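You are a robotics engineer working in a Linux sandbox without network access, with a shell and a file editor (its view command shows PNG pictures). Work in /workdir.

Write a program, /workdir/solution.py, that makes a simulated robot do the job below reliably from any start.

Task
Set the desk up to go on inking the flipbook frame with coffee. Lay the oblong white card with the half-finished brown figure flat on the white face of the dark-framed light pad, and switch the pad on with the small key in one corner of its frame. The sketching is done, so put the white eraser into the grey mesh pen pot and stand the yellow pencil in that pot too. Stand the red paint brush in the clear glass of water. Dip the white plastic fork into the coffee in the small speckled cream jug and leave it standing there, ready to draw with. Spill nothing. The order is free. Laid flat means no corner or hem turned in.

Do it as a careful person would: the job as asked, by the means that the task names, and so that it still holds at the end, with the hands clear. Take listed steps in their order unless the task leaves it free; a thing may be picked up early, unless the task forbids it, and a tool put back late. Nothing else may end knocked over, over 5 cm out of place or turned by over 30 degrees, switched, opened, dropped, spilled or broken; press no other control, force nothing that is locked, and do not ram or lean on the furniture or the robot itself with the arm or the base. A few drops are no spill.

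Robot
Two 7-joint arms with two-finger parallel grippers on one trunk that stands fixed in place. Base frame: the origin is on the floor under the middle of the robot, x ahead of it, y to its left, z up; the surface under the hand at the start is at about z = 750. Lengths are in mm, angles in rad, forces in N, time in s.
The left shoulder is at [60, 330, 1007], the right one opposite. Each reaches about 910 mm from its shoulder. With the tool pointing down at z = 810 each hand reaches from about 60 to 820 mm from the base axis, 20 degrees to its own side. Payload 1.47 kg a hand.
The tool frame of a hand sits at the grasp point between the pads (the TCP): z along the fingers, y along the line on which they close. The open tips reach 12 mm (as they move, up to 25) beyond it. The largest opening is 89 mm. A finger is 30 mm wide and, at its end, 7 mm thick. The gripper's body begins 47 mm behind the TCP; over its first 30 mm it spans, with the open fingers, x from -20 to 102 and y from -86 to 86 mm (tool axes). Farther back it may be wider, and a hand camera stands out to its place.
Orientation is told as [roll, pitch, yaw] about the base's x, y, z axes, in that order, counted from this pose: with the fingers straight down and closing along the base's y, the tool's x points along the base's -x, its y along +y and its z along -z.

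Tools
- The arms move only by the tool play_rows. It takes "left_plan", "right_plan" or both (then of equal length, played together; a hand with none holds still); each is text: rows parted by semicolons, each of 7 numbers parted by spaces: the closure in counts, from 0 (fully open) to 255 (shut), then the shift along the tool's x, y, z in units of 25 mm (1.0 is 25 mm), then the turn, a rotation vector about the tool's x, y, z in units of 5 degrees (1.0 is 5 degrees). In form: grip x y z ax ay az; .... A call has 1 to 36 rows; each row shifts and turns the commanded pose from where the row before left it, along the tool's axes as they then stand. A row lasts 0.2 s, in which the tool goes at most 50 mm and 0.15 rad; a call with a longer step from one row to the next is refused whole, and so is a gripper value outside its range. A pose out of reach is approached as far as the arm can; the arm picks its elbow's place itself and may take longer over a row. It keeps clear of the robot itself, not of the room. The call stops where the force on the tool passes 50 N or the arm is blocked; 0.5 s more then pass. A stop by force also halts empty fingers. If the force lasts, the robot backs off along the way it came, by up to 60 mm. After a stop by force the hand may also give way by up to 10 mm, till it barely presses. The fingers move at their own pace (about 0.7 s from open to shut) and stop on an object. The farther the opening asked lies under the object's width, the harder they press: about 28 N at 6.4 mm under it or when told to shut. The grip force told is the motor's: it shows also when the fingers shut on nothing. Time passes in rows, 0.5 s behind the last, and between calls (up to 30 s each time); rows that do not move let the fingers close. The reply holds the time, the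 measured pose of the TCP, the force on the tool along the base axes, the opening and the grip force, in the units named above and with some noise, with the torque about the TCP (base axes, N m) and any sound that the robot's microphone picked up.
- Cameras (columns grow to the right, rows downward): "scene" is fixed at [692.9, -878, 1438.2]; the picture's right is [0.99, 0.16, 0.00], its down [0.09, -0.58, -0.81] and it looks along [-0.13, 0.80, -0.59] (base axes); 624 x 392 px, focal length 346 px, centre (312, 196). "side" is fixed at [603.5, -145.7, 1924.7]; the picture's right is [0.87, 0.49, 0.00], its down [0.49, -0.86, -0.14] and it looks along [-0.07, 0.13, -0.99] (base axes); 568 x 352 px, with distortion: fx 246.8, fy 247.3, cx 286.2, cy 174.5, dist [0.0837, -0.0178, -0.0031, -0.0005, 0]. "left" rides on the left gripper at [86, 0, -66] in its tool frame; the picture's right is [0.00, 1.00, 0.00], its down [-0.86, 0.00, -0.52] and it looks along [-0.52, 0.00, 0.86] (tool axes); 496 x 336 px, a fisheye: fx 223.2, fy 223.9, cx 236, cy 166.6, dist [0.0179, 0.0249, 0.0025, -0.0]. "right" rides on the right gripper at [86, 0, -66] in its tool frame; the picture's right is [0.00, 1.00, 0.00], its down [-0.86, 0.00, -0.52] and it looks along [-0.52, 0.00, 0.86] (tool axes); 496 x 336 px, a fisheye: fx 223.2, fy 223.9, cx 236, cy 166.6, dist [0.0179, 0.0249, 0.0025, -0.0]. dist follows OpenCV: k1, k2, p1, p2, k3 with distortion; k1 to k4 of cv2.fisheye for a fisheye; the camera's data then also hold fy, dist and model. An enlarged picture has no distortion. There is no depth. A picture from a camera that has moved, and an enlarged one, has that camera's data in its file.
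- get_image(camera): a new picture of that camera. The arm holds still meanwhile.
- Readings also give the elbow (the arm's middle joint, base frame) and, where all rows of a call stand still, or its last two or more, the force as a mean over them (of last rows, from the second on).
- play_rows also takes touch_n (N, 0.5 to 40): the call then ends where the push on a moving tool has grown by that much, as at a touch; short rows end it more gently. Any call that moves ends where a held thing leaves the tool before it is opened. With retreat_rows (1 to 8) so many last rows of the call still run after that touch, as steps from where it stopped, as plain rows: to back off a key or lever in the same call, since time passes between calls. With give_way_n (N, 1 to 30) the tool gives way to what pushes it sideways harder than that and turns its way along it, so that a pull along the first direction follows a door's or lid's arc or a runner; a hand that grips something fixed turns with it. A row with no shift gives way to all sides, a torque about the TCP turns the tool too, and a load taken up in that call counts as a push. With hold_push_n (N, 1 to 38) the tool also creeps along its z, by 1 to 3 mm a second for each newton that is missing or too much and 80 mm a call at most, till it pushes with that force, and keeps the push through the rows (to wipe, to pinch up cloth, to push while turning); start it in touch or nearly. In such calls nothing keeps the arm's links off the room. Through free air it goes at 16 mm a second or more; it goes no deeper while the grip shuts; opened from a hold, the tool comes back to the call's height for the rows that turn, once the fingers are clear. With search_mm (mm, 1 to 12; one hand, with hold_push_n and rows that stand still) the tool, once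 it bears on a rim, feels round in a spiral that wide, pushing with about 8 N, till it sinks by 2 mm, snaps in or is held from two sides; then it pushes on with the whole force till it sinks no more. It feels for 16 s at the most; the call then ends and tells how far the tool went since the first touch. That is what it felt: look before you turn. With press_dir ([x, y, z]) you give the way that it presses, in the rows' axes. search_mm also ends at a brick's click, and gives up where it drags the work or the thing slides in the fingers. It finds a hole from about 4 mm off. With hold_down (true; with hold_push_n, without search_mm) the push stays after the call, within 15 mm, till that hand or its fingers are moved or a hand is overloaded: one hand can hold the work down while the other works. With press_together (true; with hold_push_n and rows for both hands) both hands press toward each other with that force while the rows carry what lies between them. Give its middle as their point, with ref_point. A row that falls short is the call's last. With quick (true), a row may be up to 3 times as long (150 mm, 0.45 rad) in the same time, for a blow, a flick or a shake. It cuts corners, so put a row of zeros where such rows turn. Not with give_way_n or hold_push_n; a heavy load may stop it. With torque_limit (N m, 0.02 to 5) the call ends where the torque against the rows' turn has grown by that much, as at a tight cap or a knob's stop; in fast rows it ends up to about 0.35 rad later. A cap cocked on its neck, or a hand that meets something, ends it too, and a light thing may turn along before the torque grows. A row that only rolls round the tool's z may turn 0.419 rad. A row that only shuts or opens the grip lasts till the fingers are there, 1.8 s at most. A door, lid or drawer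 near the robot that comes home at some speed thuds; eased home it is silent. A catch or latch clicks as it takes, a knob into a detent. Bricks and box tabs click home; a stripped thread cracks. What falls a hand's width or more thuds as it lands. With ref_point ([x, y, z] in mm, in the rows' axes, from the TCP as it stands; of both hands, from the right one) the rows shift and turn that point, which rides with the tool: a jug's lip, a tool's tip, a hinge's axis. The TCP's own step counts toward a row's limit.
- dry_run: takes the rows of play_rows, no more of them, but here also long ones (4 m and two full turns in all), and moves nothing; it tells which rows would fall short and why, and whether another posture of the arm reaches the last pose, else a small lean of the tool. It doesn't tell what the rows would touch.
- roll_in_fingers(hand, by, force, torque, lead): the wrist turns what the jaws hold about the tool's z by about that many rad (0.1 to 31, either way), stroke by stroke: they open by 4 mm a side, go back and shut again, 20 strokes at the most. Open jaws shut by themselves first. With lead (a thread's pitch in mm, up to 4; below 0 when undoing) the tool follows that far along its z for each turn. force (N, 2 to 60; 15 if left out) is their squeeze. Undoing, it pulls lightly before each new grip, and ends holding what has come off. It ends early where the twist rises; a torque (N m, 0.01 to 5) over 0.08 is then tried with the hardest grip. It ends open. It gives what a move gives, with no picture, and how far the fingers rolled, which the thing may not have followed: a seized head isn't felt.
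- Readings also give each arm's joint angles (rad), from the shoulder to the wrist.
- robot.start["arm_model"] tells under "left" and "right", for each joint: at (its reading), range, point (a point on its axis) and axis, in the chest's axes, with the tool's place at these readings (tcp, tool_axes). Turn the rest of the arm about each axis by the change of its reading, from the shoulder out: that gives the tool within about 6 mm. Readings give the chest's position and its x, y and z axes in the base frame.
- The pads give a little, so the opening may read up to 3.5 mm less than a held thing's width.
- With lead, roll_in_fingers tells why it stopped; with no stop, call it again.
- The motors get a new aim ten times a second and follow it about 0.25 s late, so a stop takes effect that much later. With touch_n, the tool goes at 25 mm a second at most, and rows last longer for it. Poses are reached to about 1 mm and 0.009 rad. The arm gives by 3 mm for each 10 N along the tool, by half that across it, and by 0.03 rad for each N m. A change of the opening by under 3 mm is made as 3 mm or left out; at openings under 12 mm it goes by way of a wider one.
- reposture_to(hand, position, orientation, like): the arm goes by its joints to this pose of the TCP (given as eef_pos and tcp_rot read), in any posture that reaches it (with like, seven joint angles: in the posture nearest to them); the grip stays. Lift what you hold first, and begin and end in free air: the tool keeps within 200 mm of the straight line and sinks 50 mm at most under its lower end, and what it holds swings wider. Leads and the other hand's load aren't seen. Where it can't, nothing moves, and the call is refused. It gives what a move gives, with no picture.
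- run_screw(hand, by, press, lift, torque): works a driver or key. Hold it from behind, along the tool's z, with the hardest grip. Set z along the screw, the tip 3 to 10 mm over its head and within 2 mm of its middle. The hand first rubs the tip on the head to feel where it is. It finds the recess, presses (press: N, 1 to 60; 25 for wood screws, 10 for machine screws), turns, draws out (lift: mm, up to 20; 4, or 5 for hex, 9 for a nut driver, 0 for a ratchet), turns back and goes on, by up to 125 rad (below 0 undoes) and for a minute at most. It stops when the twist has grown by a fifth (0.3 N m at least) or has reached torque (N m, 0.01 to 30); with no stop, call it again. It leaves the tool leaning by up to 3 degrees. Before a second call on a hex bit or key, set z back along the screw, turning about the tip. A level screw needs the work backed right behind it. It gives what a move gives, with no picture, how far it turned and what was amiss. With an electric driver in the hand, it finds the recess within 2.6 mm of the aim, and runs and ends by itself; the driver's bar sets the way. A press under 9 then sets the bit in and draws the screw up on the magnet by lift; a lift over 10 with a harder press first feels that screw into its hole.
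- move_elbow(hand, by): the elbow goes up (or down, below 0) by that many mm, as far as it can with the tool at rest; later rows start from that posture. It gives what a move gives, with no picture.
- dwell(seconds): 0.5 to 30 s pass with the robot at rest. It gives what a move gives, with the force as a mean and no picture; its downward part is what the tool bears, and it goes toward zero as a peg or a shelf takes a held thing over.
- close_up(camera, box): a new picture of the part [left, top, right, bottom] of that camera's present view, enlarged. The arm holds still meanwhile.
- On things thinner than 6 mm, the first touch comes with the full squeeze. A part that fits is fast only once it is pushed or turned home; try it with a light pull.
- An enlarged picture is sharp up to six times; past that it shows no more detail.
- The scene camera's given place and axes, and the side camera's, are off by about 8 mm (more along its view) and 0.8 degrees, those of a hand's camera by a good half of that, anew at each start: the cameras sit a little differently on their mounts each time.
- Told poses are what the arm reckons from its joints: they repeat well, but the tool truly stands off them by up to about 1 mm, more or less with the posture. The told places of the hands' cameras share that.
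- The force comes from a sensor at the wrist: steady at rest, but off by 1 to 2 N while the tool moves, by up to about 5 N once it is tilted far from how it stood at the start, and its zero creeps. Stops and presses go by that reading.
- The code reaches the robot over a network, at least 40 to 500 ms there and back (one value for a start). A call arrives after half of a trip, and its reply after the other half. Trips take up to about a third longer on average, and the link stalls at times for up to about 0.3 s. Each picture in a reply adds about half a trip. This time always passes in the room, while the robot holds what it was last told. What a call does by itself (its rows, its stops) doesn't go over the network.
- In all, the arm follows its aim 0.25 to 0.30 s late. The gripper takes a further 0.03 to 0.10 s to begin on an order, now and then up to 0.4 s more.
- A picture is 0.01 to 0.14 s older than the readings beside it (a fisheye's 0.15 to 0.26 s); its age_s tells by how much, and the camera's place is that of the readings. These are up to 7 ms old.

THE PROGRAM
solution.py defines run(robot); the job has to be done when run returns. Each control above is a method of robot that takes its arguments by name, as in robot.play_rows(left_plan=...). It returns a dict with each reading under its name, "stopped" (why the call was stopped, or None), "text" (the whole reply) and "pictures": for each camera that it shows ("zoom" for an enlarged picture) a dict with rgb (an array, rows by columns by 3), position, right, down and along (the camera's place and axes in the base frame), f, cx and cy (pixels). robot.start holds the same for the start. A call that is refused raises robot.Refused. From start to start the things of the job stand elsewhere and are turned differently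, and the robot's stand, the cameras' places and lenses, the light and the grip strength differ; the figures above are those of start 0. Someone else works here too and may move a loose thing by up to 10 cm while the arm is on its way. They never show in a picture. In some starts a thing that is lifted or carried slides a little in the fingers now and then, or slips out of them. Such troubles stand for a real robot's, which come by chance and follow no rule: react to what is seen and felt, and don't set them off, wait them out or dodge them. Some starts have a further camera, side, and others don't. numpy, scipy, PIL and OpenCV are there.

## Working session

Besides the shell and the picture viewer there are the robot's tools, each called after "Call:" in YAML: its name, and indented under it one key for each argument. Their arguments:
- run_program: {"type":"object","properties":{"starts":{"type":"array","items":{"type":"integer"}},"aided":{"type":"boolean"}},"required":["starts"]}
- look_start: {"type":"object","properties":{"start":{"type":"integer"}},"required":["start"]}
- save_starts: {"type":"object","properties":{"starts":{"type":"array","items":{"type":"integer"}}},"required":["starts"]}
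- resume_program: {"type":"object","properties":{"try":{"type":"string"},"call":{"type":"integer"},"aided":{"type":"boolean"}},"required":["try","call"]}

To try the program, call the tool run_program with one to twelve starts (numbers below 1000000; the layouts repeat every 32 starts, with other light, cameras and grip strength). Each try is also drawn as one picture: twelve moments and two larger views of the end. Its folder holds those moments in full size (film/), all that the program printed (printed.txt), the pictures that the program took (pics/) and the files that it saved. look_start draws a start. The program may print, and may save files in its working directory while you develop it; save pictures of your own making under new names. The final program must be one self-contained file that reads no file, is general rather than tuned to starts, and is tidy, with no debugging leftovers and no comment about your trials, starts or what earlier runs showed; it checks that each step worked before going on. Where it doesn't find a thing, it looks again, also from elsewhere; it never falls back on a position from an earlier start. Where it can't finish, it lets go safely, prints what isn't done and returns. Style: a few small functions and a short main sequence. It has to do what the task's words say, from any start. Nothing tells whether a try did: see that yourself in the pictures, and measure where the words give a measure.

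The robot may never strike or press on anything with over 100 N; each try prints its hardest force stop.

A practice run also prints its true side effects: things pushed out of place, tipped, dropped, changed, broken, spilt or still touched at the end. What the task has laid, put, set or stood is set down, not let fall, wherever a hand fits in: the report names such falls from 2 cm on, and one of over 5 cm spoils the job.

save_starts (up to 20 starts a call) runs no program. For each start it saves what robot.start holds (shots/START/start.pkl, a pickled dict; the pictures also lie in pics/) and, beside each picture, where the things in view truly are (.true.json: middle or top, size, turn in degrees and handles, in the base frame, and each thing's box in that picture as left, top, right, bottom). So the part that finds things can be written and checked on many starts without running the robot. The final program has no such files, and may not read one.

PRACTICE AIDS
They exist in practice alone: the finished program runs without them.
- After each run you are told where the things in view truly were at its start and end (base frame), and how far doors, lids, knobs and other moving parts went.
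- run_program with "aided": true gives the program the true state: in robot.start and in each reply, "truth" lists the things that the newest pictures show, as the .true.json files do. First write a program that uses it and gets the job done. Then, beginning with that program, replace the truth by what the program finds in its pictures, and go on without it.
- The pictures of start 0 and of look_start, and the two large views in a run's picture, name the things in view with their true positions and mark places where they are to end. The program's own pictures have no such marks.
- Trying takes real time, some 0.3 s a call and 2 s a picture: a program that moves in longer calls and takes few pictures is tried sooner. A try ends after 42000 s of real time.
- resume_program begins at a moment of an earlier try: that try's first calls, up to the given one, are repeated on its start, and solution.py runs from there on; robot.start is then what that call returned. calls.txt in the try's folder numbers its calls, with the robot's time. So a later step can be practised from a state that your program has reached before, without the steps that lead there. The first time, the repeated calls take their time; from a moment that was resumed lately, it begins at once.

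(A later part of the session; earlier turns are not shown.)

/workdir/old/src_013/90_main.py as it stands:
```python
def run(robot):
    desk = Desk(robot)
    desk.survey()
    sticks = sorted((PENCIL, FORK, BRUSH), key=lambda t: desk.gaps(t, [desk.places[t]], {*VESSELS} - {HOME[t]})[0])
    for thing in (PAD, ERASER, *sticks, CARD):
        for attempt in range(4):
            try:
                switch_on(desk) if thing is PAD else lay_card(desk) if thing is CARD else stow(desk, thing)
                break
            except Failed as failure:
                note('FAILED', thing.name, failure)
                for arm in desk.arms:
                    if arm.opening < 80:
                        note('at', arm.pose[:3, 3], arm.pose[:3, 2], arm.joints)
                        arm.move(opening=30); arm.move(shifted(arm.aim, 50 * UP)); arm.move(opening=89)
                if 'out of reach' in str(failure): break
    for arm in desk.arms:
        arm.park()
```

```bash
cd /workdir && cat src/15_things.py src/20_view.py src/40_arm.py
```

```text
# ---------------------------------------------------------------- the things of the job

@dataclass(frozen=True)
class Thing:
    """A thing's own frame lies on the desk under its middle, with x toward its tip."""
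    name: str
    length: float
    width: float
    height: float
    grip_at: float = 0.0  # along x
    grip_width: float = 0.0
    either_end: bool = False
    mouth: float = 0.0  # a vessel's inner radius
    floor: float = 0.0

    @cached_property
    def outline(self):
        square = np.array([(x, y, 0) for x, y in product(np.linspace(-1, 1, 9), repeat=2) if 1 in (abs(x), abs(y))])
        if self.mouth:
            return square / np.linalg.norm(square, axis=1, keepdims=True) * self.width / 2
        return square * [self.length / 2, self.width / 2, 0]

    def shift_between(self, first, second):
        points = np.zeros((1, 3)) if self.mouth else self.outline
        return np.linalg.norm(apply(first, points) - apply(second, points), axis=1).max()

    def distance_to(self, points):
        """How far points, given in the thing's frame, lie outside its footprint."""
        if self.mouth:
            return np.hypot(points[..., 0], points[..., 1]) - self.length / 2
        beyond = np.abs(points[..., :2]) - [self.length / 2, self.width / 2]
        return np.linalg.norm(np.maximum(beyond, 0), axis=-1) + np.minimum(beyond.max(-1), 0)


ERASER = Thing("eraser", 50, 20, 11, grip_at=-14, grip_width=20, either_end=True)
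PENCIL = Thing("pencil", 175, 7.5, 7, grip_at=-54, grip_width=7.5, either_end=True)
BRUSH = Thing("brush", 185, 7, 7, grip_at=-44, grip_width=6.5)
FORK = Thing("fork", 152, 22, 12, grip_at=-48, grip_width=11)
POT = Thing("pen pot", 80, 80, 98, mouth=37, floor=4)
GLASS = Thing("glass", 79, 79, 92, mouth=36, floor=12)
JUG = Thing("jug", 120, 60, 80, mouth=22, floor=6)
CARD = Thing("card", 152, 96, 0.4, either_end=True)
PAD = Thing("light pad", 236, 170, 9, either_end=True)
FACE = Thing("face of the pad", 200, 136, 9)
VESSELS = (POT, GLASS, JUG)
THINGS = (PAD, CARD, *VESSELS, ERASER, PENCIL, FORK, BRUSH)
HOME = {ERASER: POT, PENCIL: POT, FORK: JUG, BRUSH: GLASS}
KEY_ON_PAD = np.array([102.0, 78.0, 10.0])


# ---------------------------------------------------------------- pictures

WORKSPACE = (120, -850), (1100, 640)


class Grid:
    """A raster over the desk: x grows along each row, y from row to row."""

    def __init__(self, low, high, cell):
        self.low, self.cell = np.array(low[:2], float), cell
        self.x, self.y = np.meshgrid(np.arange(low[0], high[0], cell), np.arange(low[1], high[1], cell))

    @classmethod
    def around(cls, centre, reach, cell):
        return cls(centre[:2] - reach, centre[:2] + reach, cell)

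    def distance(self, pose):
        return np.hypot(self.x - pose[0, 3], self.y - pose[1, 3])

    def points(self, height):
        return np.stack([self.x, self.y, np.full(self.x.shape, DESK_Z + height)], -1)


class View:
    """A picture from a hand camera, with the camera's corrected pose."""

    def __init__(self, picture, arm):
        self.picture, self.arm, self.opening = picture, arm, float(arm.read("grip_width"))
        axes = np.stack([picture[name] for name in ("right", "down", "along")], 1)
        self.told_pose = pose_of(axes, np.array(picture["position"]))
        self.rgb = np.asarray(picture["rgb"], np.float32)

    @property
    def pose(self):
        return self.told_pose @ self.arm.camera_error

    def pixels(self, points):
        """Pixel places of points in the base frame; those outside the lens's field lie off the picture."""
        lens = self.picture
        local = apply(np.linalg.inv(self.pose), points)
        off_axis = np.linalg.norm(local[..., :2], axis=-1) + 1e-9
        angle = np.arctan2(off_axis, local[..., 2])
        if lens.get("model") == "fisheye":
            radius = angle * np.polyval([*lens["dist"][::-1], 1], angle ** 2)
        else:
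            radius = np.tan(angle)
        radius = np.where(angle < 1.1, radius, 3.0)
        focal = np.array([lens["f"], lens.get("fy", lens["f"])])
        return local[..., :2] * (radius / off_axis)[..., None] * focal + [lens["cx"], lens["cy"]]

    def unblocked(self):
        """Mask of the pixels that the camera's own hand leaves free."""
        mask = np.ones(self.rgb.shape[:2], np.uint8)
        tool, half = self.told_pose @ np.linalg.inv(CAMERA_IN_TOOL), self.opening / 2
        reach = FINGER_REACH - 13 * (self.opening / FULL_OPENING) ** 3
        boxes = [((-18, 18), (half - 2, half + 13), (-35, reach + 3)),
                 ((-18, 18), (half - 10, half + 26), (-50, reach - 38)),
                 ((-18, 18), (half, half + 50), (-55, -38)), ((0, 27), (0, 62), (-55, -44))]
        for box, side in product(boxes, (1, -1)):
            corners = np.array(list(product(*(np.linspace(*span, 6) for span in box)))) * [1, side, 1]
            cv2.fillConvexPoly(mask, cv2.convexHull(self.pixels(apply(tool, corners)).astype(np.int32)), 0)
        return mask

    def sample(self, points):
        """Colours seen at a raster of points, and the mask of the points that are in sight."""
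        where = self.pixels(points).astype(np.float32)
        colours = cv2.remap(self.rgb, where, None, cv2.INTER_LINEAR, borderMode=cv2.BORDER_REPLICATE)
        return colours, cv2.remap(self.unblocked(), where, None, cv2.INTER_NEAREST) > 0

    def overlooks(self, points):
        """Whether most of some points are in sight, from well above."""
        ray = self.pose[:3, 3] - points.mean(0)
        return self.sample(points[None])[1].mean() > 0.7 and ray[2] > 0.55 * np.linalg.norm(ray)


def matched_corners(first, second, grid):
    """Pairs of places on the desk's plane: the same corner as two views see it."""
    images, usable = [], True
    for view in (first, second):
        colours, seen = view.sample(grid.points(0))
        grey = colours.mean(2)
        dark, bright = np.percentile(grey[seen], [25, 97])
        images.append((255 * np.clip((grey - dark) / (0.8 * (bright - dark)), 0, 1)).astype(np.uint8))
        near = np.linalg.norm(grid.points(0) - view.pose[:3, 3], axis=2) < 680
        usable = usable & near & ndimage.minimum_filter(seen, 25)
    here = cv2.goodFeaturesToTrack(images[0], 60, 0.1, 12, mask=usable.astype(np.uint8), blockSize=7)
    if here is None:
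        return []
    there, found, misfit = cv2.calcOpticalFlowPyrLK(*images, here, None, winSize=(21, 21), maxLevel=2)
    good = (found[:, 0] > 0) & (misfit[:, 0] < 14)
    return [[on_desk(grid.low + grid.cell * cell) for cell in pair] for pair in np.hstack([here, there])[good]]


def mount_error(views):
    """How a hand camera sits off its told pose: the offset that makes its views of the desk agree."""
    poses, rays, grid = [], [], Grid(*WORKSPACE, 1.5)
    for first, second in product(views, repeat=2):
        if first is not second:
            for pair in matched_corners(first, second, grid):
                poses.append([first.told_pose, second.told_pose])
                rays.append([apply(np.linalg.inv(view.pose), place) for view, place in zip((first, second), pair)])
    if len(rays) < 30:
        return views[0].arm.camera_error
    poses, rays = np.array(poses), np.array(rays)

    def offset(values):
        return pose_of(Rotation.from_rotvec(values[3:] * 0.3 * DEG).as_matrix(), values[:3] * 3)

    def misfit(values, on_plane):
        cameras = poses @ offset(values)
        slope = np.einsum("pvij,pvj->pvi", cameras[..., :3, :3], rays)
        slope = slope[..., :2] / slope[..., 2:]
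        hits = cameras[..., :2, 3] + slope * (DESK_Z - cameras[..., 2:3, 3])
        apart, parallax = hits[:, 0] - hits[:, 1], slope[:, 0] - slope[:, 1]
        parallax /= np.linalg.norm(parallax, axis=1, keepdims=True)
        across = apart[:, 0] * parallax[:, 1] - apart[:, 1] * parallax[:, 0]
        return np.concatenate([across, on_plane * (apart * parallax).sum(1), np.tile(values / 5, 25)])

    values = np.zeros(6)
    for on_plane, scale in ((0.2, 3.0), (1.0, 0.7)):
        values = least_squares(misfit, values, args=(on_plane,), loss="cauchy", f_scale=scale).x
    return offset(values)


# ---------------------------------------------------------------- moving an arm

@dataclass(eq=False)
class Option:
    """One way for the tool to do something, as poses with straight moves between them."""
    penalty: float
    way: list
    detail: object = None


class Arm:
    """One arm with its gripper and camera. `desk` knows what stands in its way."""

    def __init__(self, desk, side):
        self.desk, self.side = desk, side
        self.opening = FULL_OPENING
        self.camera_error = np.eye(4)
        self.aim = self.pose

    def read(self, name):
        return np.array(self.desk.readings[f"{self.side}_{name}"], float)

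    @property
    def pose(self):
        axes = Rotation.from_euler("xyz", self.read("tcp_rot")).as_matrix() @ turn(1, np.pi)
        return pose_of(axes, self.read("eef_pos"))

    @property
    def joints(self):
        return self.read("joint angles")

    @property
    def holds_something(self):
        return self.opening == 0 and self.read("grip_width") > 0.5

    @property
    def other(self):
        return next(arm for arm in self.desk.arms if arm is not self)

    def posture_for(self, way, opening):
        """(cost, joints): the best posture at the start of a way from which the tool can follow it, or None."""
        posts = self.desk.posts()

        def postures(pose, width=opening):
            return free_postures(self.side, tuple(pose.flat), width, self.desk.edge, posts)

        if not all(len(postures(pose)[0]) for pose in way):
            return None
        first, cost = postures(way[0], FULL_OPENING)
        joints = first
        for pose in filled_in(way, 70, 0.3)[1:]:
            ahead, cost_ahead = postures(pose)
            jump = cdist(joints, ahead)
            smooth = jump.min(1, initial=np.inf) < 0.65
            if not smooth.any():
                return None
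            nearest = jump.argmin(1)[smooth]
            first, joints, cost = first[smooth], ahead[nearest], np.maximum(cost[smooth], cost_ahead[nearest])
            cost = cost + 0.5 * jump.min(1)[smooth] ** 2
        best = np.argmin(cost + 0.05 * np.abs(first - self.joints).sum(1))
        return cost[best], first[best]

    def rising(self, joints):
        """The change of a posture that lifts the whole hand by 1 mm."""
        wrist, tcp = forward(self.side, joints + 1e-3 * np.eye(8, 7))[2:4]
        places = np.hstack([wrist, tcp])
        return np.linalg.pinv((places[:7] - places[7]).T / 1e-3, rcond=0.03) @ np.tile(UP, 2)

    def route_to(self, goal):
        """Postures to pass, with straight moves of the joints between them, to get to `goal`."""
        start, rng = self.joints, np.random.default_rng(0)
        around = np.vstack([hand_balls(self.opening), (0, 0, 15, 20)]), self.desk.edge, self.desk.posts(), self.other
        ends = clearance(self.side, np.array([start, goal]), *around)
        share = np.linspace(0, 1, 24)[:, None, None]
        for spread, count in ((0, 1), (0.15, 60), (0.3, 120), (0.6, 200), (1.2, 400)):
            bend, stops = rng.normal(0, spread, (count, 7)), [np.tile(start, (count, 1)), np.tile(goal, (count, 1))]
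            for near, far in ((goal, start), (start, goal)):
                ahead, lift, loose = rng.random((3, count, 1)) * bool(spread)
                via = near + 0.4 * ahead ** 2 * (far - near) + 200 * lift * self.rising(near)
                via += loose * (bend + rng.normal(0, spread / 2, (count, 7)))
                stops.insert(1, np.clip(via, JOINT_LOW + 0.1, JOINT_HIGH - 0.1))
            postures = np.concatenate([a + share * (b - a) for a, b in zip(stops, stops[1:])])
            room = clearance(self.side, postures.reshape(-1, 7), *around).reshape(-1, count)
            wanted = [end - 3 + 50 * np.abs(postures - q)[..., :6].max(2) for end, q in zip(ends, (start, goal))]
            good = (room > np.minimum(np.minimum(*wanted), 32)).all(0) & (postures[..., 3].min(0) > ELBOW_STRAIGHT + 0.1)
            if good.any():
                length = np.linalg.norm(np.diff(postures, axis=0), axis=2).sum(0)
                best = np.where(good, length, np.inf).argmin()
                return [stop[best] for stop in stops[1:]] if spread else [goal]
        raise Failed(f"the {self.side} arm has no free way")

    def reposture(self, goal, splits=2):
        """Move by the joints; a stretch that the robot refuses is halved."""
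        *_, tcp, axes = forward(self.side, goal)
        angles = Rotation.from_matrix(axes @ turn(1, np.pi)).as_euler("xyz")
        try:
            reply = self.desk.call("reposture_to", hand=self.side, position=tcp.tolist(),
                                   orientation=angles.tolist(), like=goal.tolist())
        except Failed:
            if not splits:
                raise
            self.reposture((self.joints + goal) / 2, splits - 1)
            self.reposture(goal, splits - 1)
            return
        self.aim = self.pose
        if reply["stopped"]:
            raise Failed(reply["stopped"])

    def travel(self, goal):
        """Go to a posture through free air, with the other arm out of the way, and open the hand there."""
        self.other.park()
        for stop in self.route_to(goal):
            self.reposture(stop)
        if self.opening < FULL_OPENING:
            self.move(opening=FULL_OPENING)

    def park(self):
        """Fold the arm up beside the robot, off the desk."""
        goal = np.array([-0.6, -0.6, 0, 2.2, 0, 1.3, self.joints[6]])
        if np.abs(goal - self.joints).max() > 0.3:
            for stop in self.route_to(goal):
                self.reposture(stop)

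    def rows(self, way, step, angle_step=0.12):
        grip = round(255 * (1 - self.opening / FULL_OPENING))
        way, rows = filled_in([self.aim, *way], step, angle_step), []
        for before, after in zip(way, way[1:]):
            change = np.linalg.inv(before) @ after
            spin = Rotation.from_matrix(change[:3, :3]).as_rotvec() / (5 * DEG)
            rows.append(" ".join([str(grip)] + [f"{v:.4f}" for v in (*change[:3, 3] / 25, *spin)]))
        return rows

    def can_follow(self, way):
        plan = {f"{self.side}_plan": ";".join(self.rows(way, 100, 0.5)[:36])}
        return "every row is in reach" in self.desk.call("dry_run", **plan)["text"]

    def move(self, *way, step=25.0, opening=None, **feeling):
        """Move straight through the poses, `step` mm a row. Tells whether a touch ended the move."""
        self.opening = self.opening if opening is None else opening
        way = way or [self.aim]
        rows = self.rows(way, step)
        for first in range(0, len(rows), 36):
            plan = {f"{self.side}_plan": ";".join(rows[first:first + 36])}
            stopped = self.desk.call("play_rows", **plan, **feeling)["stopped"]
            if stopped:
                self.aim = self.pose
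                if "as much as was asked" not in stopped:
                    raise Failed(stopped)
                return True
        self.aim = way[-1]
        if not feeling and np.linalg.norm(self.pose[:3, 3] - self.aim[:3, 3]) > 10:
            self.aim = self.pose
            raise Failed(f"the {self.side} hand fell short of its aim")
        return False

    def settle(self, depth):
        """Edge down by at most `depth` until the tool bears lightly on something."""
        self.desk.call("dwell", seconds=0.5)
        free = self.read("wrist_force")[2]
        for pose in steps_between(self.aim, shifted(self.aim, -depth * UP), 0.8):
            self.move(pose)
            if self.read("wrist_force")[2] > free + 1.2:
                return

    def let_go(self):
        """Set down what the hand still holds, and lift it clear of the desk."""
        if self.holds_something:
            self.move(shifted(self.aim, (DESK_Z + 15 - self.aim[2, 3]) * UP), step=4, touch_n=3)
            self.move(opening=self.read("grip_width") + 8)
        if self.aim[2, 3] < DESK_Z + 140:
            self.move(shifted(self.aim, (DESK_Z + 150 - self.aim[2, 3]) * UP), step=5, touch_n=8)
```

```bash
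cd /workdir && cat src/30_find.py src/50_desk.py
```

```text
# ---------------------------------------------------------------- finding things
# In this part a place on the desk is a complex number, x + iy.

def path(*corners, count=48):
    """Evenly spaced points along straight lines through the corners."""
    run = np.concatenate([[0], np.cumsum(np.abs(np.diff(corners)))])
    return np.interp(np.linspace(0, run[-1], count + 1), run, np.array(corners, complex))


def mirrored(*corners):
    return path(*corners, *np.conj(corners[::-1]), corners[0], count=72)


def both_sides(height, *corners):
    """Cues for an outline whose left and right side must each show."""
    return [("edge", height, path(*side, count=36)) for side in (corners, np.conj(corners))]


def oblong(length, width):
    return mirrored(complex(-length, width) / 2, complex(length, width) / 2)


def circle(radius, count=40):
    return radius * np.exp(2j * np.pi * np.arange(count + 1) / count)


COLOURS = {  # ranges of brightness, of red over green and of green over blue (in per cent)
    "white": [(115, 256), (-12, 10), (-12, 7)],
    "grey": [(62, 190), (-14, 9), (-14, 6)],
    "dim": [(0, 140), (-40, 25), (-40, 25)],
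    "dark": [(0, 90), (-40, 25), (-40, 25)],
    "cream": [(60, 256), (-3, 12), (5, 22)],
    "yellow": [(35, 256), (8, 35), (30, 100)],
    "red": [(15, 256), (22, 100), (-12, 14)],
}
APPEARANCE = {  # for each way to lie: what shows, at which height, along which line of the thing's own frame
    PAD: [[("white", 9, oblong(190, 126)), ("edge", 9, oblong(202, 136)), ("dim", 9, oblong(216, 160))]],
    CARD: [[("white", 0, oblong(135, 80)), ("edge", 0, oblong(151, 95)), ("ink", 0, path(-15j, 15j))]],
    POT: [[("grey", 4, circle(28)), ("grey", 98, circle(38.5)), ("edge", 98, circle(40)), ("edge", 4, circle(40))]],
    GLASS: [[("dim", 10, circle(30)), ("dim", 92, circle(38)), ("edge", 92, circle(38.5)), ("edge", 10, circle(37))]],
    JUG: [[("cream", 80, circle(23.5)), ("edge", 80, mirrored(-32 + 2j, -18 + 19j, *circle(25.5)[13:1:-1])),
           ("cream", 70, path(30, 54))]],
    ERASER: [[("plain", 11, oblong(38, 8)), *both_sides(11, -25, -25 + 10j, 25 + 10j, 25)],
             [("plain", 20, path(-19, 19)), *both_sides(20, -25 + 6j, 25 + 6j),
              ("edge", 20, path(-25 - 4j, -25 + 4j)), ("edge", 20, path(25 - 4j, 25 + 4j))]],
    PENCIL: [[("yellow", 4, path(-87, 70)), ("edge", 4, mirrored(-87 + 4j, 69 + 4j)),
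              ("edge", 4, mirrored(70 + 3.5j, 84 + 1j))]],
    BRUSH: [[("red", 4, path(-93, 50)), ("edge", 4, mirrored(-93 + 2j, 10 + 4j, 49 + 3j)),
             ("edge", 4, mirrored(52 + 3j, 76 + 2.5j, 86 + 2j))]],
    FORK: [[("white", 5, path(-75, 40)), *both_sides(5, -76, -70 + 7.5j, 14 + 4.5j, 32 + 11j, 60 + 10.5j, 75 + 9j)]],
}
LEAST_LIKENESS = {PAD: 0.35, CARD: 0.3, POT: 0.15, GLASS: 0.08, JUG: 0.3,
                  ERASER: 0.35, PENCIL: 0.25, BRUSH: 0.25, FORK: 0.25}


def layers_of(colours, cell):
    """Maps that tell where each colour shows. Edges are complex: their strength, with twice their direction."""
    soft = cv2.GaussianBlur(colours, None, 0.8 / cell)
    red, green, blue = cv2.split(soft)
    scale = 100 / (cv2.max(cv2.max(red, green), blue) + 10)
    shades = cv2.merge([(red + green + blue) / 3, (red - green) * scale, (green - blue) * scale])
    layers = {name: cv2.inRange(shades, *np.array(ranges, float).T.copy()) / np.float32(255)
              for name, ranges in COLOURS.items()}
    slopes = [cv2.Sobel(channel, -1, 0, 1) - 1j * cv2.Sobel(channel, -1, 1, 0) for channel in cv2.split(np.sqrt(soft))]
    layers["edge"] = sum(slope ** 2 for slope in slopes) / (sum(np.abs(slope) ** 2 for slope in slopes) + 5)
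    layers["plain"] = layers["white"] * (1 - np.abs(layers["edge"]))
    warmth, patch = shades[..., 1] + shades[..., 2], (round(15 / cell),) * 2
    on_paper = cv2.blur(layers["white"], patch) > 0.6
    ink = np.clip((warmth - cv2.blur(warmth, patch) - 2) / 4, 0.25, 1) * on_paper
    layers["ink"] = cv2.dilate(ink, np.ones(patch))
    return layers


class Sight:
    """What some views show of a part of the desk, as plans at any height."""

    def __init__(self, views, grid):
        self.views, self.grid, self.plans = views, grid, {}

    def plan(self, height):
        """The views' layers, blended so that near cameras count most."""
        if height not in self.plans:
            points, sums, total = self.grid.points(height), {}, 1e-9
            for view in self.views:
                colours, seen = view.sample(points)
                weight = (seen * (400 / np.linalg.norm(points - view.pose[:3, 3], axis=2)) ** 8).astype(np.float32)
                total = total + weight
                for name, layer in {**layers_of(colours, self.grid.cell), "seen": 1}.items():
                    sums[name] = sums.get(name, 0) + weight * layer
            self.plans[height] = {name: layer / total for name, layer in sums.items()}
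        return self.plans[height]

    def values(self, name, height, places):
        layer = self.plan(height)[name]
        cells = ((places - complex(*self.grid.low)) / self.grid.cell).astype(np.complex64)[..., None].view(np.float32)
        found = cv2.remap(layer[..., None].view(np.float32), cells, None, cv2.INTER_LINEAR)
        return found.view(layer.dtype).reshape(places.shape)

    def likeness(self, cues, spots, yaw):
        """From 0 to 1: how well the cues fit at each of some spots. A part of each may be hidden."""
        score = 1
        for name, height, line in cues:
            line = (line * np.exp(1j * yaw)).astype(np.complex64)
            places, way = spots.astype(np.complex64)[:, None] + (line[1:] + line[:-1]) / 2, np.diff(line)
            values = self.values(name, height, places)
            fit = (values * way.conj() / way).real if name == "edge" else values
            score = score * np.maximum(fit.mean(1), 0) / np.maximum(self.values("seen", height, places).mean(1), 0.7)
        return score

    def best_fit(self, cues, spots, yaws):
        """(likeness, spot, yaw) of the best among all the spots and yaws."""
        parts = np.array_split(spots, len(spots) // 5000 + 1)
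        scores = np.array([np.concatenate([self.likeness(cues, part, yaw) for part in parts]) for yaw in yaws])
        yaw, spot = np.unravel_index(scores.argmax(), scores.shape)
        return scores.max(), spots[spot], yaws[yaw]

    def find(self, thing, region, base=0.0):
        """(likeness, pose) where a thing fits best with its middle in a region of the grid, lying `base` high."""
        best, stride = (0.0, None), round(3.5 / self.grid.cell)
        places, region = (self.grid.x + 1j * self.grid.y)[::stride, ::stride], region[::stride, ::stride]
        steps = np.arange(-3, 4)
        for cues, way_round in product(APPEARANCE[thing], (0, np.pi)):
            cues = [(name, height + base, line) for name, height, line in cues]
            tinted = cv2.dilate(self.plan(cues[0][1])[cues[0][0]], None)[::stride, ::stride] > 0.25
            spots = places[region & (tinted | (thing in VESSELS))]
            if not len(spots):
                continue
            yaw_step = np.pi if thing in (POT, GLASS) else 0.3 if thing is JUG else 9 / thing.length
            score, spot, yaw = self.best_fit(cues, spots, way_round + np.arange(0, np.pi, yaw_step))
            for size in (2.0, 1.0, 0.4):
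                nearby = spot + size * np.add.outer(steps, 1j * steps).ravel()
                score, spot, yaw = self.best_fit(cues, nearby, yaw + steps * size / thing.length)
            if score > best[0]:
                best = score, flat_pose((spot.real, spot.imag), yaw)
        return best

    def front_edge(self):
        """The x at which the floor gives way to the dark top of the desk."""
        darkness = self.plan(0)["dark"].mean(0)
        return float(self.grid.x[0, ndimage.gaussian_filter1d(darkness, 2, order=1).argmax()])


def brightness(view, place, line, height):
    """Grey values along a line in a thing's frame."""
    points = apply(place, np.stack([line.real, line.imag, np.full(line.shape, height)], -1))
    return view.sample(points[None])[0][0].mean(1)


def shows_pad_lit(view, pad, clicked):
    """Whether the face outshines the frame. An overexposed picture can't tell, so the key's click decides."""
    face = np.percentile(brightness(view, pad, oblong(190, 126), PAD.height), 40)
    frame = np.percentile(brightness(view, pad, oblong(218, 159), PAD.height), 30)
    return face > (min(4.6 * frame, 248) if clicked else 5.2 * frame)


def shows_eraser_inside(view, pot):
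    floor = brightness(view, pot, np.outer(np.sqrt(np.linspace(0, 1, 30)), circle(POT.mouth - 3)).ravel(), 15)
    return np.mean(floor > 1.4 * np.percentile(floor, 40)) > 0.05


def shows_stick_inside(view, thing, centre):
    """Whether the stick's colour runs up from the vessel's floor and on past its rim, in any direction."""
    vessel, colour = HOME[thing], APPEARANCE[thing][0][0][0]
    lines = []
    for rim, foot in product(circle(1, 120), (0, *circle(0.4, 6), *circle(0.85, 16)[3:14])):
        low, high = (on_desk(centre[:2] + (spot.real, spot.imag), height) for spot, height in
                     ((rim * foot * vessel.mouth, vessel.floor), (rim * (vessel.mouth - 3), vessel.height)))
        rise = high - low
        lines.append(low + np.outer(np.linspace(0.35, 0.95, 30) * thing.length / np.linalg.norm(rise), rise))
    where = view.pixels(np.array(lines)).astype(np.float32)
    return cv2.remap(layers_of(view.rgb, 0.8)[colour], where, None, cv2.INTER_LINEAR).mean(1).max() > 0.8


# ---------------------------------------------------------------- the desk as the robot knows it

SURVEY = [(400, 60, -60), (600, 40, -30), (600, 380, 10), (400, 430, 80)]  # x, y and heading of the left camera
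NOTICEABLE = 16.0  # a thing seen this far from its last place has been moved


class Desk:
    """The robot, and where it last saw each thing."""

    def __init__(self, robot):
        self.robot, self.readings = robot, dict(robot.start)
        self.arms = [Arm(self, "left"), Arm(self, "right")]
        self.places, self.edge = {}, ROBOT_FRONT
        self.lifted, self.stowed, self.doubted = set(), set(), {}
        self.key_clicked = False

    def call(self, name, **arguments):
        try:
            reply = getattr(self.robot, name)(**arguments)
        except self.robot.Refused as refusal:
            raise Failed(str(refusal)) from refusal
        self.readings.update(reply)
        return reply

    def posts(self):
        """Upright cylinders (x, y, radius, foot, top) that the arms keep out of."""
        posts = set()
        for thing, vessel in HOME.items():
            if vessel in self.places:
                (x, y, _), handle = apply(self.places[vessel], [(0, 0, 0), (vessel.length / 2 - 16, 0, 0)])
                top = DESK_Z + vessel.height
                posts |= {(x, y, vessel.width / 2 + 4, 0, top), (*handle[:2], 18, 0, top)}
                if thing in self.stowed:
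                    posts.add((x, y, 0.45 * thing.length, top + 15, DESK_Z + 0.92 * thing.length))
        if PAD in self.places:
            x, y = self.places[PAD][:2, 3]
            posts |= {(x + 225, y + 280, 110, 0, 1500), (x + 230, y - 980, 135, 0, 1160)}  # copy stand and fan
        return tuple(posts)

    def plan(self, options, opening):
        """(arm, first posture, option) for the cheapest option that an arm can follow, or None."""
        least, best = np.inf, None
        for option, arm in product(sorted(options, key=lambda option: option.penalty), self.arms):
            if least < option.penalty + 0.5:
                break
            found = arm.posture_for(option.way, opening)
            if found and found[0] + option.penalty < least:
                least, best = found[0] + option.penalty, (arm, found[1], option)
        return best

    def approach(self, options, opening):
        """Bring an arm to the start of the best option that the robot confirms; gives arm and option."""
        for _ in range(4):
            found = self.plan(options, opening)
            if not found:
                break
            arm, joints, option = found
            with suppress(Failed):
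                arm.travel(joints)
                if len(option.way) == 1 or arm.can_follow(option.way):
                    return arm, option
            options.remove(option)
        raise Failed("no arm can get there")

    def look(self, arm, box=None):
        """A picture from a hand's camera once it is at rest, enlarged if a box is given."""
        self.call("dwell", seconds=0.5)
        if box:
            return View(self.call("close_up", camera=arm.side, box=box)["pictures"]["zoom"], arm)
        return View(self.call("get_image", camera=arm.side)["pictures"][arm.side], arm)

    def look_at(self, target, distance=260):
        """A close view down at a point, past the fingers."""
        sight = np.linalg.inv(pose_of(turn(1, -17 * DEG), CAMERA_IN_TOOL[:3, 3]))
        options = []
        for slant, roll in product(np.arange(4) * 15 * DEG, np.arange(8) * 45 * DEG):
            axes = leaning(bearing(outward(target)), slant) @ turn(2, roll)
            options.append(Option(3 * slant, [pose_of(axes, target, (0, 0, distance)) @ sight]))
        return self.look(self.approach(options, FULL_OPENING)[0], [124, 0, 348, 224])

    def survey(self):
        """Views of the whole desk from above."""
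        views = []
        for (arm, sign), (x, y, yaw) in product(zip(self.arms, (1, -1)), SURVEY):
            camera = pose_of(leaning(sign * yaw * DEG, 5 * DEG) @ turn(2, np.pi / 2), on_desk((x, sign * y), 400))
            posture = arm.posture_for([camera @ np.linalg.inv(CAMERA_IN_TOOL)], FULL_OPENING)
            if posture:
                arm.travel(posture[1])
                views.append(self.look(arm))
        return Sight(views, Grid(*WORKSPACE, 2.0))

    def support(self, point):
        """How high above the desk a thing lies at a point."""
        on_pad = PAD in self.places and PAD.distance_to(apply(np.linalg.inv(self.places[PAD]), point[:3])) < 0
        return PAD.height * on_pad

    def room_for(self, thing, grid):
        """Mask of where a thing's middle can be: on the desk, and not inside a vessel."""
        room = (grid.x > self.edge - 5) & (grid.x < self.edge + 720)
        for vessel in ({*VESSELS} & {*self.places}) - {thing}:
            room &= grid.distance(self.places[vessel]) > (50 if thing in VESSELS else 20)
        return room

    def guess(self, thing, sight, ruled_out=()):
        """Note the place in a survey that looks most like a thing."""
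        room = self.room_for(thing, sight.grid)
        for place in ruled_out:
            room &= sight.grid.distance(place) > 50
        place = sight.find(thing, room)[1]
        if place is not None:
            self.places[thing] = spun(place, np.pi * (thing.either_end and place[1, 0] > 0))

    def spot(self, thing, view, trust=0.0):
        """A thing's pose, if a view shows it near its last place. With `trust`, less will do at that very place."""
        last, reach = self.places[thing], 130
        grid = Grid.around(last[:, 3], reach + 0.6 * thing.length, 1.0)
        room = self.room_for(thing, grid) & (grid.distance(last) < reach)
        likeness, place = Sight([view], grid).find(thing, room, 0 if thing is PAD else self.support(last[:, 3]))
        if place is None or thing in HOME and gap_to_posts(apply(place, thing.outline), self.posts()).min() < -20:
            return None
        place = spun(place, np.pi * (thing.either_end and place[:, 0] @ last[:, 0] < 0))
        unmoved = thing.shift_between(place, last) < NOTICEABLE
        return place if likeness > (1 - trust * unmoved) * LEAST_LIKENESS[thing] else None

    def locate(self, thing):
        """A close view of a thing. If it is not where it was, the whole desk is searched for it."""
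        ruled_out = []
        for attempt in range(5):
            if thing in self.places:
                last = self.places[thing]
                distance = 330 if thing is PAD else 200 + max(thing.height, 50)
                view = self.look_at(on_desk(last[:, 3], thing.height), distance + 20 * attempt)
                seen = self.spot(thing, view)
                if seen is not None:
                    self.places[thing] = seen
                    if np.linalg.norm((seen - last)[:, 3]) < 30:
                        return view
                    continue
                ruled_out.append(last)
            if len(ruled_out) > 2:
                break
            self.guess(thing, self.survey(), ruled_out[1:])
        raise NotFound(f"the {thing.name} was not found")

    def confirm(self, thing, arm):
        """A last look at a thing that the hand is about to touch. Gives its pose as this look shows it.

        A doubt is raised once for each place: if a look from above then finds the thing unmoved, that counts.
        """
        last, view = self.places[thing], self.look(arm)
        seen = self.spot(thing, view, trust=0.7)
        if seen is not None and thing.shift_between(seen, last) < NOTICEABLE:
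            return seen
        top = apply(last, 0.8 * thing.outline + thing.height * UP)
        if view.overlooks(top) and thing.shift_between(self.doubted.get(thing, np.eye(4)), last) > NOTICEABLE:
            self.doubted[thing] = last
            raise Failed(f"the {thing.name} is no longer where it was")
        return last

    def take_stock(self):
        """Learn how the cameras sit on the hands, where the desk begins and where each thing is."""
        first = [View(self.robot.start["pictures"][arm.side], arm) for arm in self.arms]
        sight = self.survey()
        for arm in self.arms:
            arm.camera_error = mount_error([view for view in first + sight.views if view.arm is arm])
        self.edge = sight.front_edge()
        for thing in THINGS:
            self.guess(thing, sight)
        for vessel in VESSELS:
            self.locate(vessel)

    def gaps(self, thing, places, others):
        """For each of some places of a thing, its gap to the nearest of the other things."""
        points = np.array([apply(place, thing.outline) for place in places])
        return np.min([np.full(len(places), np.inf)]
                      + [other.distance_to(apply(np.linalg.inv(self.places[other]), points)).min(1)
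                         for other in ({*others} & {*self.places}) - {thing, *self.stowed}], axis=0)
```

```bash
cd /workdir && cat src/60_tools.py src/70_card.py src/90_main.py
```

```text
# ---------------------------------------------------------------- putting the tools away

HOVER = 55.0
FINGER_ROOM = 22.0


def grasp_on(along, tilt, yaw=0.0):
    """The tool's pose in a thing's frame: leaning along it, with the fingers' lowest edge on the desk."""
    return pose_of(leaning(yaw, tilt), np.array([along, 0, 0]), (-FINGER_HALF_WIDTH, 0, FINGER_REACH))


def on_tip(thing, tip, yaw, lean):
    """A thing's pose when it stands on its tip and leans away from a heading."""
    return pose_of(turn(2, yaw) @ turn(1, np.pi / 2 - lean), tip, (thing.length / 2, 0, thing.height / 2))


def way_in(thing, grasp, centre, yaw, aside=0.0):
    """Tool poses over a thing's vessel, down in it, with the thing leant on the rim, and drawn back."""
    vessel = HOME[thing]
    if thing is ERASER:
        return [pose_of(leaning(yaw, 0), on_desk(centre, vessel.height + rise)) for rise in (90, 30)]
    depth, off_centre = vessel.height - vessel.floor, 0.55 * vessel.mouth
    foot = on_desk(centre, vessel.floor) + off_centre * heading(yaw + aside)
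    slant = np.arctan2(off_centre * np.cos(aside), depth)
    to_rim = off_centre * np.cos(aside) + np.sqrt((vessel.mouth - 5) ** 2 - (off_centre * np.sin(aside)) ** 2)
    leant = on_tip(thing, foot, yaw, np.arctan2(to_rim, depth)) @ grasp
    return [on_tip(thing, on_desk(centre, vessel.height + 25) - 25 * np.tan(slant) * heading(yaw), yaw, slant) @ grasp,
            on_tip(thing, foot, yaw, slant) @ grasp, leant, shifted(leant, -55 * leant[:3, 2])]


def swings_clear(desk, thing, way):
    """Whether a held thing, led through some poses of its own, keeps off the vessels and what stands in them."""
    points = np.array([apply(pose, thing.outline[::3]) for pose in filled_in(way, 30, 0.2)])
    room = gap_to_posts(points, desk.posts()).min(1)
    return room.min() > min(room[0] - 2, 15)


def stow_options(desk, thing, place):
    """Ways to grasp a thing by its rear end, turn it tip down, and take it into its vessel."""
    options = []
    tilts = np.array([60, 50] if thing is ERASER else [55, 42, 28, 14]) * DEG
    for flip, tilt, yaw in product(range(1 + thing.either_end), tilts, np.arange(12) * 30 * DEG):
        lying, grasp = spun(place, flip * np.pi), grasp_on(thing.grip_at, tilt)
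        tool, inward = lying @ grasp, way_in(thing, grasp, desk.places[HOME[thing]][:, 3], yaw)
        twist = abs(wrap(yaw - bearing(lying[:, 0])))
        for lift, share in ((20, 0.2), (20, 0.6), (125, 0.4)):
            raised = shifted(inward[0], (1 - share) * (tool - inward[0])[:3, 3] * [1, 1, 0])
            way = [shifted(tool, HOVER * UP), tool, shifted(tool, lift * UP), raised, *inward]
            if swings_clear(desk, thing, way[2:5] @ np.linalg.inv(grasp)):
                options.append(Option(share + lift / 200 + 0.5 * twist + 3 * (tilts[0] - tilt), way, (grasp, yaw)))
    return options


def shift_options(desk, thing, target):
    """Ways to carry a thing low over the desk to another place."""
    lying = desk.places[thing]
    way = [shifted(lying, HOVER * UP), lying, shifted(lying, 20 * UP), shifted(target, 20 * UP), target,
           shifted(target, HOVER * UP)]
    if not swings_clear(desk, thing, way[2:4]):
        return []
    return [Option(tilt + abs(share), list(way @ grasp_on(share * thing.grip_at, tilt, yaw)))
            for share, tilt, yaw in product((0.4, -0.2, 1.2), np.array([5, 25, 50]) * DEG, (0, np.pi))]


def rake_options(desk, thing):
    """Ways to reach over a stick with open fingers and draw it along the desk."""
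    place, options = desk.places[thing], []
    for side, pull, tilt, flip in product((1, -1), (110, 80, 55), np.array([10, 22, 34]) * DEG, (1, -1)):
        away = side * place[:3, 1]
        target = shifted(place, -pull * away)
        if (away @ outward(place[:3, 3]) > 0 and target[0, 3] > desk.edge + 100
                and swings_clear(desk, thing, [place, target]) and desk.gaps(thing, [target], [PAD])[0] > 0):
            behind = pose_of(leaning(bearing(away), tilt) @ np.diag([flip, flip, 1]),
                             place[:3, 3] + (thing.width / 2 + 18) * away, (-flip * FINGER_HALF_WIDTH, 0, SPREAD_REACH))
            drawn = shifted(behind, -pull * away)
            options.append(Option(3 * tilt - pull / 50, [shifted(behind, HOVER * UP), behind, drawn,
                                                         shifted(drawn, HOVER * UP + 15 * away)]))
    return options


def check_held(arm, thing):
    if not 0.4 * thing.grip_width < arm.read("grip_width") < thing.grip_width + 4:
        raise Failed(f"the {thing.name} is not in the fingers")


def touch_down(desk, arm, tool, opening):
    """Lower the fingers until they rest lightly on what lies under them."""
    tool = shifted(tool, desk.support(apply(tool, (0, 0, FINGER_REACH))) * UP)
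    arm.move(shifted(tool, 25 * UP), opening=opening, step=8)
    if not arm.move(shifted(tool, 4 * UP), step=4, touch_n=4):
        arm.settle(9)
    elif arm.pose[2, 3] > tool[2, 3] + 6:
        raise Failed("the fingers met something on their way down")


def pick_up(desk, arm, thing, tool):
    """Look once more from just above, feel for the desk and shut the fingers on the thing."""
    correction = desk.confirm(thing, arm) @ np.linalg.inv(desk.places[thing])
    touch_down(desk, arm, correction @ tool, thing.grip_width + FINGER_ROOM)
    arm.move(opening=0)
    check_held(arm, thing)
    desk.lifted.add(thing)


def put_down(arm, thing, tool):
    arm.move(shifted(tool, UP), step=3, touch_n=3)
    arm.move(opening=thing.grip_width + FINGER_ROOM)
    arm.move(shifted(arm.aim, HOVER * UP), step=15)


def ways_into_reach(desk, thing):
    """Ways to lay a thing on a free part of the desk, turned so that it can go to its vessel from there."""
    place, opening = desk.places[thing], thing.grip_width + FINGER_ROOM
    shoulder = SHOULDER["left" if desk.places[HOME[thing]][1, 3] > 0 else "right"]
    spots = [on_desk(spot) for spot in product(desk.edge + np.arange(130, 400, 65), np.arange(-520, 400, 65))]
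    targets = [flat_pose(spot, bearing(spot - shoulder) + twist) for spot in spots for twist in (0, -0.8, 0.8)]
    for target in sorted(targets, key=lambda target: thing.shift_between(target, place)):
        options = shift_options(desk, thing, target) if desk.gaps(thing, [target], THINGS)[0] > 35 else []
        if desk.plan(options, opening) and desk.plan(stow_options(desk, thing, target), opening):
            return options
    return []


def bring_within_reach(desk, thing):
    """Move a thing to a handier place: in the fingers if they can grasp it, else by raking it nearer."""
    options = ways_into_reach(desk, thing)
    if options:
        arm, option = desk.approach(options, thing.grip_width + FINGER_ROOM)
        _, start, *carry, end, _ = option.way
        pick_up(desk, arm, thing, start)
        arm.move(*carry, step=15)
        put_down(arm, thing, end)
    else:
        arm, option = desk.approach(rake_options(desk, thing), SPREAD_OPENING)
        _, start, end, clear = option.way
        desk.confirm(thing, arm)
        touch_down(desk, arm, start, SPREAD_OPENING)
        arm.move(shifted(arm.aim, 1.5 * UP), shifted(arm.aim, 1.5 * UP + (end - start)[:3, 3]), step=4)
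        arm.move(clear, step=10)
    desk.places[thing] = end @ np.linalg.inv(start) @ desk.places[thing]


def lift_off_card(desk, vessel):
    """Take a vessel that stands on the card by its wall and set it down just beside the card."""
    place = desk.places[vessel]
    targets = [shifted(place, step * heading(yaw)) for step, yaw in product(range(10, 46, 5), np.arange(24) * 15 * DEG)]
    target = targets[np.minimum(desk.gaps(vessel, targets, THINGS), 8).argmax()]
    way = [shifted(place, 70 * UP), place, shifted(place, 8 * UP), shifted(target, 8 * UP), target]
    options = []
    for angle, flip in product(np.array([60, 90, 120, -60, -90, -120]) * DEG, (1, -1)):
        wall = (vessel.mouth + 2) * heading(angle) + (vessel.height + 5) * UP
        options.append(Option(0, list(way @ pose_of(edgewise(angle, 0, flip), wall))))
    arm, option = desk.approach(options, 26)
    _, start, *carry, end = option.way
    desk.confirm(vessel, arm)
    arm.move(shifted(start, 35 * UP), opening=26, step=8)
    if arm.move(start, step=4, touch_n=3):
        raise Failed(f"the fingers met the rim of the {vessel.name}")
    arm.move(opening=0)
    arm.move(*carry, step=3)
    put_down(arm, vessel, end)
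    desk.places[vessel] = target


def set_eraser_in(desk, arm, over):
    """Reach into the pot as far as the hand fits, so that the eraser all but stands on its floor."""
    desk.confirm(POT, arm)
    if not arm.move(shifted(over, -105 * UP), step=4, touch_n=3):
        arm.move(shifted(over, -116 * UP), step=1.5, touch_n=2)
    if over[2, 3] - arm.pose[2, 3] < 95:
        raise Failed("the eraser did not go down into the pot")
    arm.move(opening=arm.read("grip_width") + 4.5)
    arm.move(over, step=10)


def stand_in(desk, arm, thing, grasp, yaw):
    """Feel a stick's tip down to the vessel's floor, lean the stick on the rim and let go."""
    vessel = HOME[thing]
    desk.confirm(vessel, arm)
    for aside in np.array([0, 70, -70, 180]) * DEG:
        over, down, leant, back = way_in(thing, grasp, desk.places[vessel][:, 3], yaw, aside)
        arm.move(over, step=15)
        if not arm.move(shifted(down, 12 * UP), step=4, touch_n=2.5):
            arm.move(shifted(down, -6 * UP), step=1.5, touch_n=2)
        rise = arm.pose[2, 3] - down[2, 3]
        if rise < 24:
            desk.confirm(vessel, arm)
            arm.move(shifted(leant, (rise + 1) * UP), step=4, touch_n=2.5)
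            arm.move(opening=thing.grip_width + FINGER_ROOM)
            desk.stowed.add(thing)
            arm.move(shifted(arm.aim, (back - leant)[:3, 3]), step=10)
            return
    raise Failed(f"the {thing.name} did not go down into the {vessel.name}")


def carry_home(desk, thing):
    """Take a tool into its vessel. If it can't go in, it is laid back where it was."""
    arm, option = desk.approach(stow_options(desk, thing, desk.places[thing]), thing.grip_width + FINGER_ROOM)
    (grasp, yaw), (_, tool, lifted, raised, over, *_) = option.detail, option.way
    pick_up(desk, arm, thing, tool)
    try:
        arm.move(lifted, raised, over)
        check_held(arm, thing)
        if thing is ERASER:
            set_eraser_in(desk, arm, over)
        else:
            stand_in(desk, arm, thing, grasp, yaw)
    except Failed:
        if arm.holds_something:
            arm.move(over, raised, lifted, step=15)
            put_down(arm, thing, tool)
        else:
            desk.places[thing] = flat_pose((arm.pose @ np.linalg.inv(grasp))[:, 3], yaw)
        raise


def is_home(desk, thing):
    """Look into a tool's vessel from above."""
    view = desk.locate(HOME[thing])
    vessel = desk.places[HOME[thing]]
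    return shows_eraser_inside(view, vessel) if thing is ERASER else shows_stick_inside(view, thing, vessel[:, 3])


def stow(desk, thing):
    """Put a tool into its vessel, unless it is seen there."""
    vessel = HOME[thing]
    for _ in range(5):
        if is_home(desk, thing) and thing in desk.lifted:
            desk.stowed.add(thing)
            return
        if desk.gaps(vessel, [desk.places[vessel]], [CARD])[0] < -1:
            lift_off_card(desk, vessel)
            continue
        desk.locate(thing)
        desk.stowed.discard(thing)
        if desk.plan(stow_options(desk, thing, desk.places[thing]), thing.grip_width + FINGER_ROOM):
            carry_home(desk, thing)
        else:
            bring_within_reach(desk, thing)
    raise Failed(f"the {thing.name} does not come to stand in the {vessel.name}")


# ---------------------------------------------------------------- the card and the light pad

OVERHANG = 30.0
PINCH_TILT = 51 * DEG
PINCH_HEIGHT = 25.5  # the robot lets the TCP no lower above its own stand


def slide_options(route, height):
    """Ways to press two fingertips on the card and lead it through some places."""
    options, away = [], np.sign(route[-1][0, 1])
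    for tilt, flip, offset in product(np.array([6, 18, 32, -15, -30]) * DEG, (1, -1), (0, -35, 35)):
        axes = leaning(away * np.pi / 2, tilt) @ np.diag([flip, flip, 1])
        lowest = (-flip * np.sign(tilt) * FINGER_HALF_WIDTH, 0, SPREAD_REACH)
        fingers = pose_of(axes, np.array([offset, (8 if tilt > 0 else 30) * away, height]), lowest)
        way = [place @ fingers for place in route]
        way = [shifted(way[0], HOVER * UP), *way, shifted(way[-1], HOVER * UP)]
        options.append(Option(2 * abs(tilt) + abs(offset) / 35, way))
    return options


def slide_card(desk, options):
    arm, option = desk.approach(options, SPREAD_OPENING)
    _, first, *rest, clear = option.way
    desk.confirm(CARD, arm)
    arm.move(shifted(first, 8 * UP), opening=SPREAD_OPENING, step=12)
    arm.move(shifted(first, -5 * UP), step=1.5, touch_n=2)
    arm.move(*rest, step=10, hold_push_n=4.5, press_dir=(-first[2, :3]).tolist())
    arm.move(clear, step=12)
    desk.places[CARD] = rest[-1] @ np.linalg.inv(first) @ desk.places[CARD]


def pinch_opening(desk):
    """The wider the fingers, the deeper the lower one gets under the card; the robot's stand limits that."""
    return 40.0 if desk.edge < ROBOT_FRONT + 40 else 48.0


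def carry_options(desk, card):
    """Ways to pinch the card where it overhangs the desk, take it to the pad, lay it down and draw back."""
    options = []
    centre = on_desk(desk.places[PAD][:, 3], PAD.height)
    inward = card[:3, 1] * np.sign(card[0, 1])
    half = pinch_opening(desk) / 2
    to_edge = (PINCH_HEIGHT - half * np.sin(PINCH_TILT)) / np.cos(PINCH_TILT)
    for flip, twist in product((1, -1), np.array([0, 20, -20, 40, -40, 60, -60, 80, -80]) * DEG):
        pinch = pose_of(edgewise(bearing(inward), PINCH_TILT, flip), card[:3, 3] - inward * CARD.width / 2,
                        (0, flip * half, to_edge))
        yaw = bearing(desk.places[PAD][:, 1]) + twist
        axes, far_edge = edgewise(yaw, PINCH_TILT, flip), centre + (CARD.width / 2 - 6) * heading(yaw)
        landed = pose_of(axes, far_edge + 3 * UP, (0, 0, to_edge + CARD.width))
        laid = pose_of(axes, far_edge - 82 * heading(yaw) + 11 * UP, (0, 0, FINGER_REACH))
        path = filled_in([card, flat_pose(centre, bearing(card[:, 0]) + yaw - bearing(inward))], 30)
        for rise in (20, 170) if desk.gaps(CARD, path, VESSELS).min() > 15 else (170,):
            over = shifted(landed, rise * UP)
            before = shifted(pinch, -22 * inward)
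            way = [shifted(before, 70 * UP), before, pinch, shifted(pinch, (over - pinch)[2, 3] * UP + 30 * inward),
                   over, landed, laid, shifted(laid, -32 * heading(yaw) + 3 * UP)]
            options.append(Option(1.5 * abs(twist) + rise / 200, way, flip))
    return options


def free_route(desk, end):
    """Places that lead the card to `end` past everything else, or None. It may begin hard by another thing."""
    card = desk.places[CARD]
    ahead, aside = (end - card)[:2, 3]
    detours = sorted(range(-200, 201, 25), key=lambda detour: abs(detour) + abs(detour - aside))
    for detour, shares in ((0, ()), *product(detours, ((0.25, 0.75), (0, 0.5), (0.5, 1), (0, 1)))):
        vias = [flat_pose(card[:2, 3] + (share * ahead, detour), bearing(end[:, 0])) for share in shares]
        route = [card, *vias, end]
        room = desk.gaps(CARD, filled_in(route, 10), THINGS)
        if (room >= np.minimum(room[0] - 1 + 4 * np.maximum(np.arange(len(room)) - 6, 0), 12)).all():
            return route
    return None


def ways_to_edge(desk):
    """Ways to slide the card until it overhangs the desk's front edge, at a place where it can be pinched."""
    card = desk.places[CARD]
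    for aside in sorted(range(-400, 401, 25), key=abs):
        end = flat_pose((desk.edge + CARD.width / 2 - OVERHANG, card[1, 3] + aside), np.sign(card[1, 0]) * np.pi / 2)
        route = desk.gaps(CARD, [end], THINGS)[0] > 12 and free_route(desk, end)
        if route and desk.plan(slide_options(route, 0), SPREAD_OPENING) and desk.plan(carry_options(desk, end), 22):
            return slide_options(route, 0)
    raise Failed("there is no free way to slide the card to the desk's edge")


def carry_card(desk):
    arm, option = desk.approach(carry_options(desk, desk.places[CARD]), 22)
    _, before, pinch, lifted, over, landed, laid, back = option.way
    desk.confirm(CARD, arm)
    arm.move(shifted(before, 12 * UP), opening=pinch_opening(desk), step=12)
    arm.move(before, pinch, step=4, touch_n=3)
    arm.move(shifted(pinch, 8 * UP), opening=0, step=2)
    arm.move(lifted, step=15)
    if arm.read("grip_width") < 0.4:
        raise Failed("the card is not in the fingers")
    arm.move(over, landed)
    arm.move(laid, step=6)
    lift = -7 * option.detail * laid[:3, 1]
    arm.move(shifted(laid, lift), opening=14, step=3)
    arm.move(shifted(back, lift - 5 * UP), step=5)
    arm.move(shifted(back, HOVER * UP), step=15)
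    desk.places[CARD] = desk.places[PAD]


def card_on_pad(desk):
    """How far the card keeps inside the pad's white face, below 0 where it sticks out."""
    corners = apply(np.linalg.inv(desk.places[PAD]) @ desk.places[CARD], CARD.outline)
    return -FACE.distance_to(corners).max()


def lay_card(desk):
    """Slide the card over the desk's edge, lift it onto the pad there and square it up on the face."""
    for _ in range(8):
        desk.locate(CARD)
        card = desk.places[CARD]
        if card_on_pad(desk) > 9:
            return
        if card_on_pad(desk) > -80:
            square = spun(desk.places[PAD], np.pi * (card[:3, 0] @ desk.places[PAD][:3, 0] < 0))
            slide_card(desk, slide_options([card, square], PAD.height))
        elif abs(card[0, 3] - CARD.width / 2 + OVERHANG - desk.edge) < 7 and abs(card[0, 0]) < 0.15:
            carry_card(desk)
        else:
            slide_card(desk, ways_to_edge(desk))
    raise Failed("the card does not come to lie on the pad")


def press_key(desk, force):
    key, options = apply(desk.places[PAD], KEY_ON_PAD), []
    for yaw, tilt, flip in product(np.arange(-90, 91, 30) * DEG, np.array([15, 30, 45]) * DEG, (1, -1)):
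        on_key = pose_of(edgewise(yaw, tilt, flip), key, (0, 4 * flip, FINGER_REACH))
        options.append(Option(2 * tilt, [shifted(on_key, 70 * UP), on_key]))
    arm, option = desk.approach(options, 0)
    above, on_key = option.way
    arm.move(opening=0)
    arm.move(shifted(on_key, 6 * UP), step=15)
    arm.move(shifted(on_key, -(5 + force) * UP), step=1.5, touch_n=force)
    desk.key_clicked = "click" in desk.readings["text"]
    arm.move(above, step=15)


def switch_on(desk):
    """Press the key, each time a little harder, until the face glows."""
    forces = [8, 16, 26, 38]
    while not shows_pad_lit(desk.locate(PAD), desk.places[PAD], desk.key_clicked):
        if not forces:
            raise Failed("the pad does not light up")
        press_key(desk, forces.pop(0))


# ---------------------------------------------------------------- the job

def attempt(desk, step, *things):
    """Try a step a few times. Gives None once it has worked, else the reason why not."""
    reason = None
    for _ in range(5):
        try:
            return step(desk, *things)
        except NotFound as failure:
            return str(failure)
        except Failed as failure:
            reason = str(failure)
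        for arm in desk.arms:
            with suppress(Failed):
                arm.let_go()
    return reason


def work_through(desk):
    """Do each part of the job that is not seen to be done. Gives the parts left undone, with the reasons."""
    def crowding(stick):
        neighbours = {*VESSELS} - {HOME[stick]}
        return desk.gaps(stick, [desk.places[stick]], neighbours)[0] if stick in desk.places else np.inf

    outcome = {"switching the pad on": attempt(desk, switch_on)}
    for thing in (ERASER, *sorted((PENCIL, FORK, BRUSH), key=crowding)):
        outcome[f"putting the {thing.name} into the {HOME[thing].name}"] = attempt(desk, stow, thing)
    outcome["laying the card on the pad"] = attempt(desk, lay_card)
    return {part: reason for part, reason in outcome.items() if reason}


def run(robot):
    desk = Desk(robot)
    attempt(desk, Desk.take_stock)
    work_through(desk)
    undone = work_through(desk)  # the second round checks that everything still holds
    for arm in desk.arms:
        with suppress(Failed):
            arm.park()
    for part, reason in undone.items():
        print(f"Not done: {part} ({reason}).")
```

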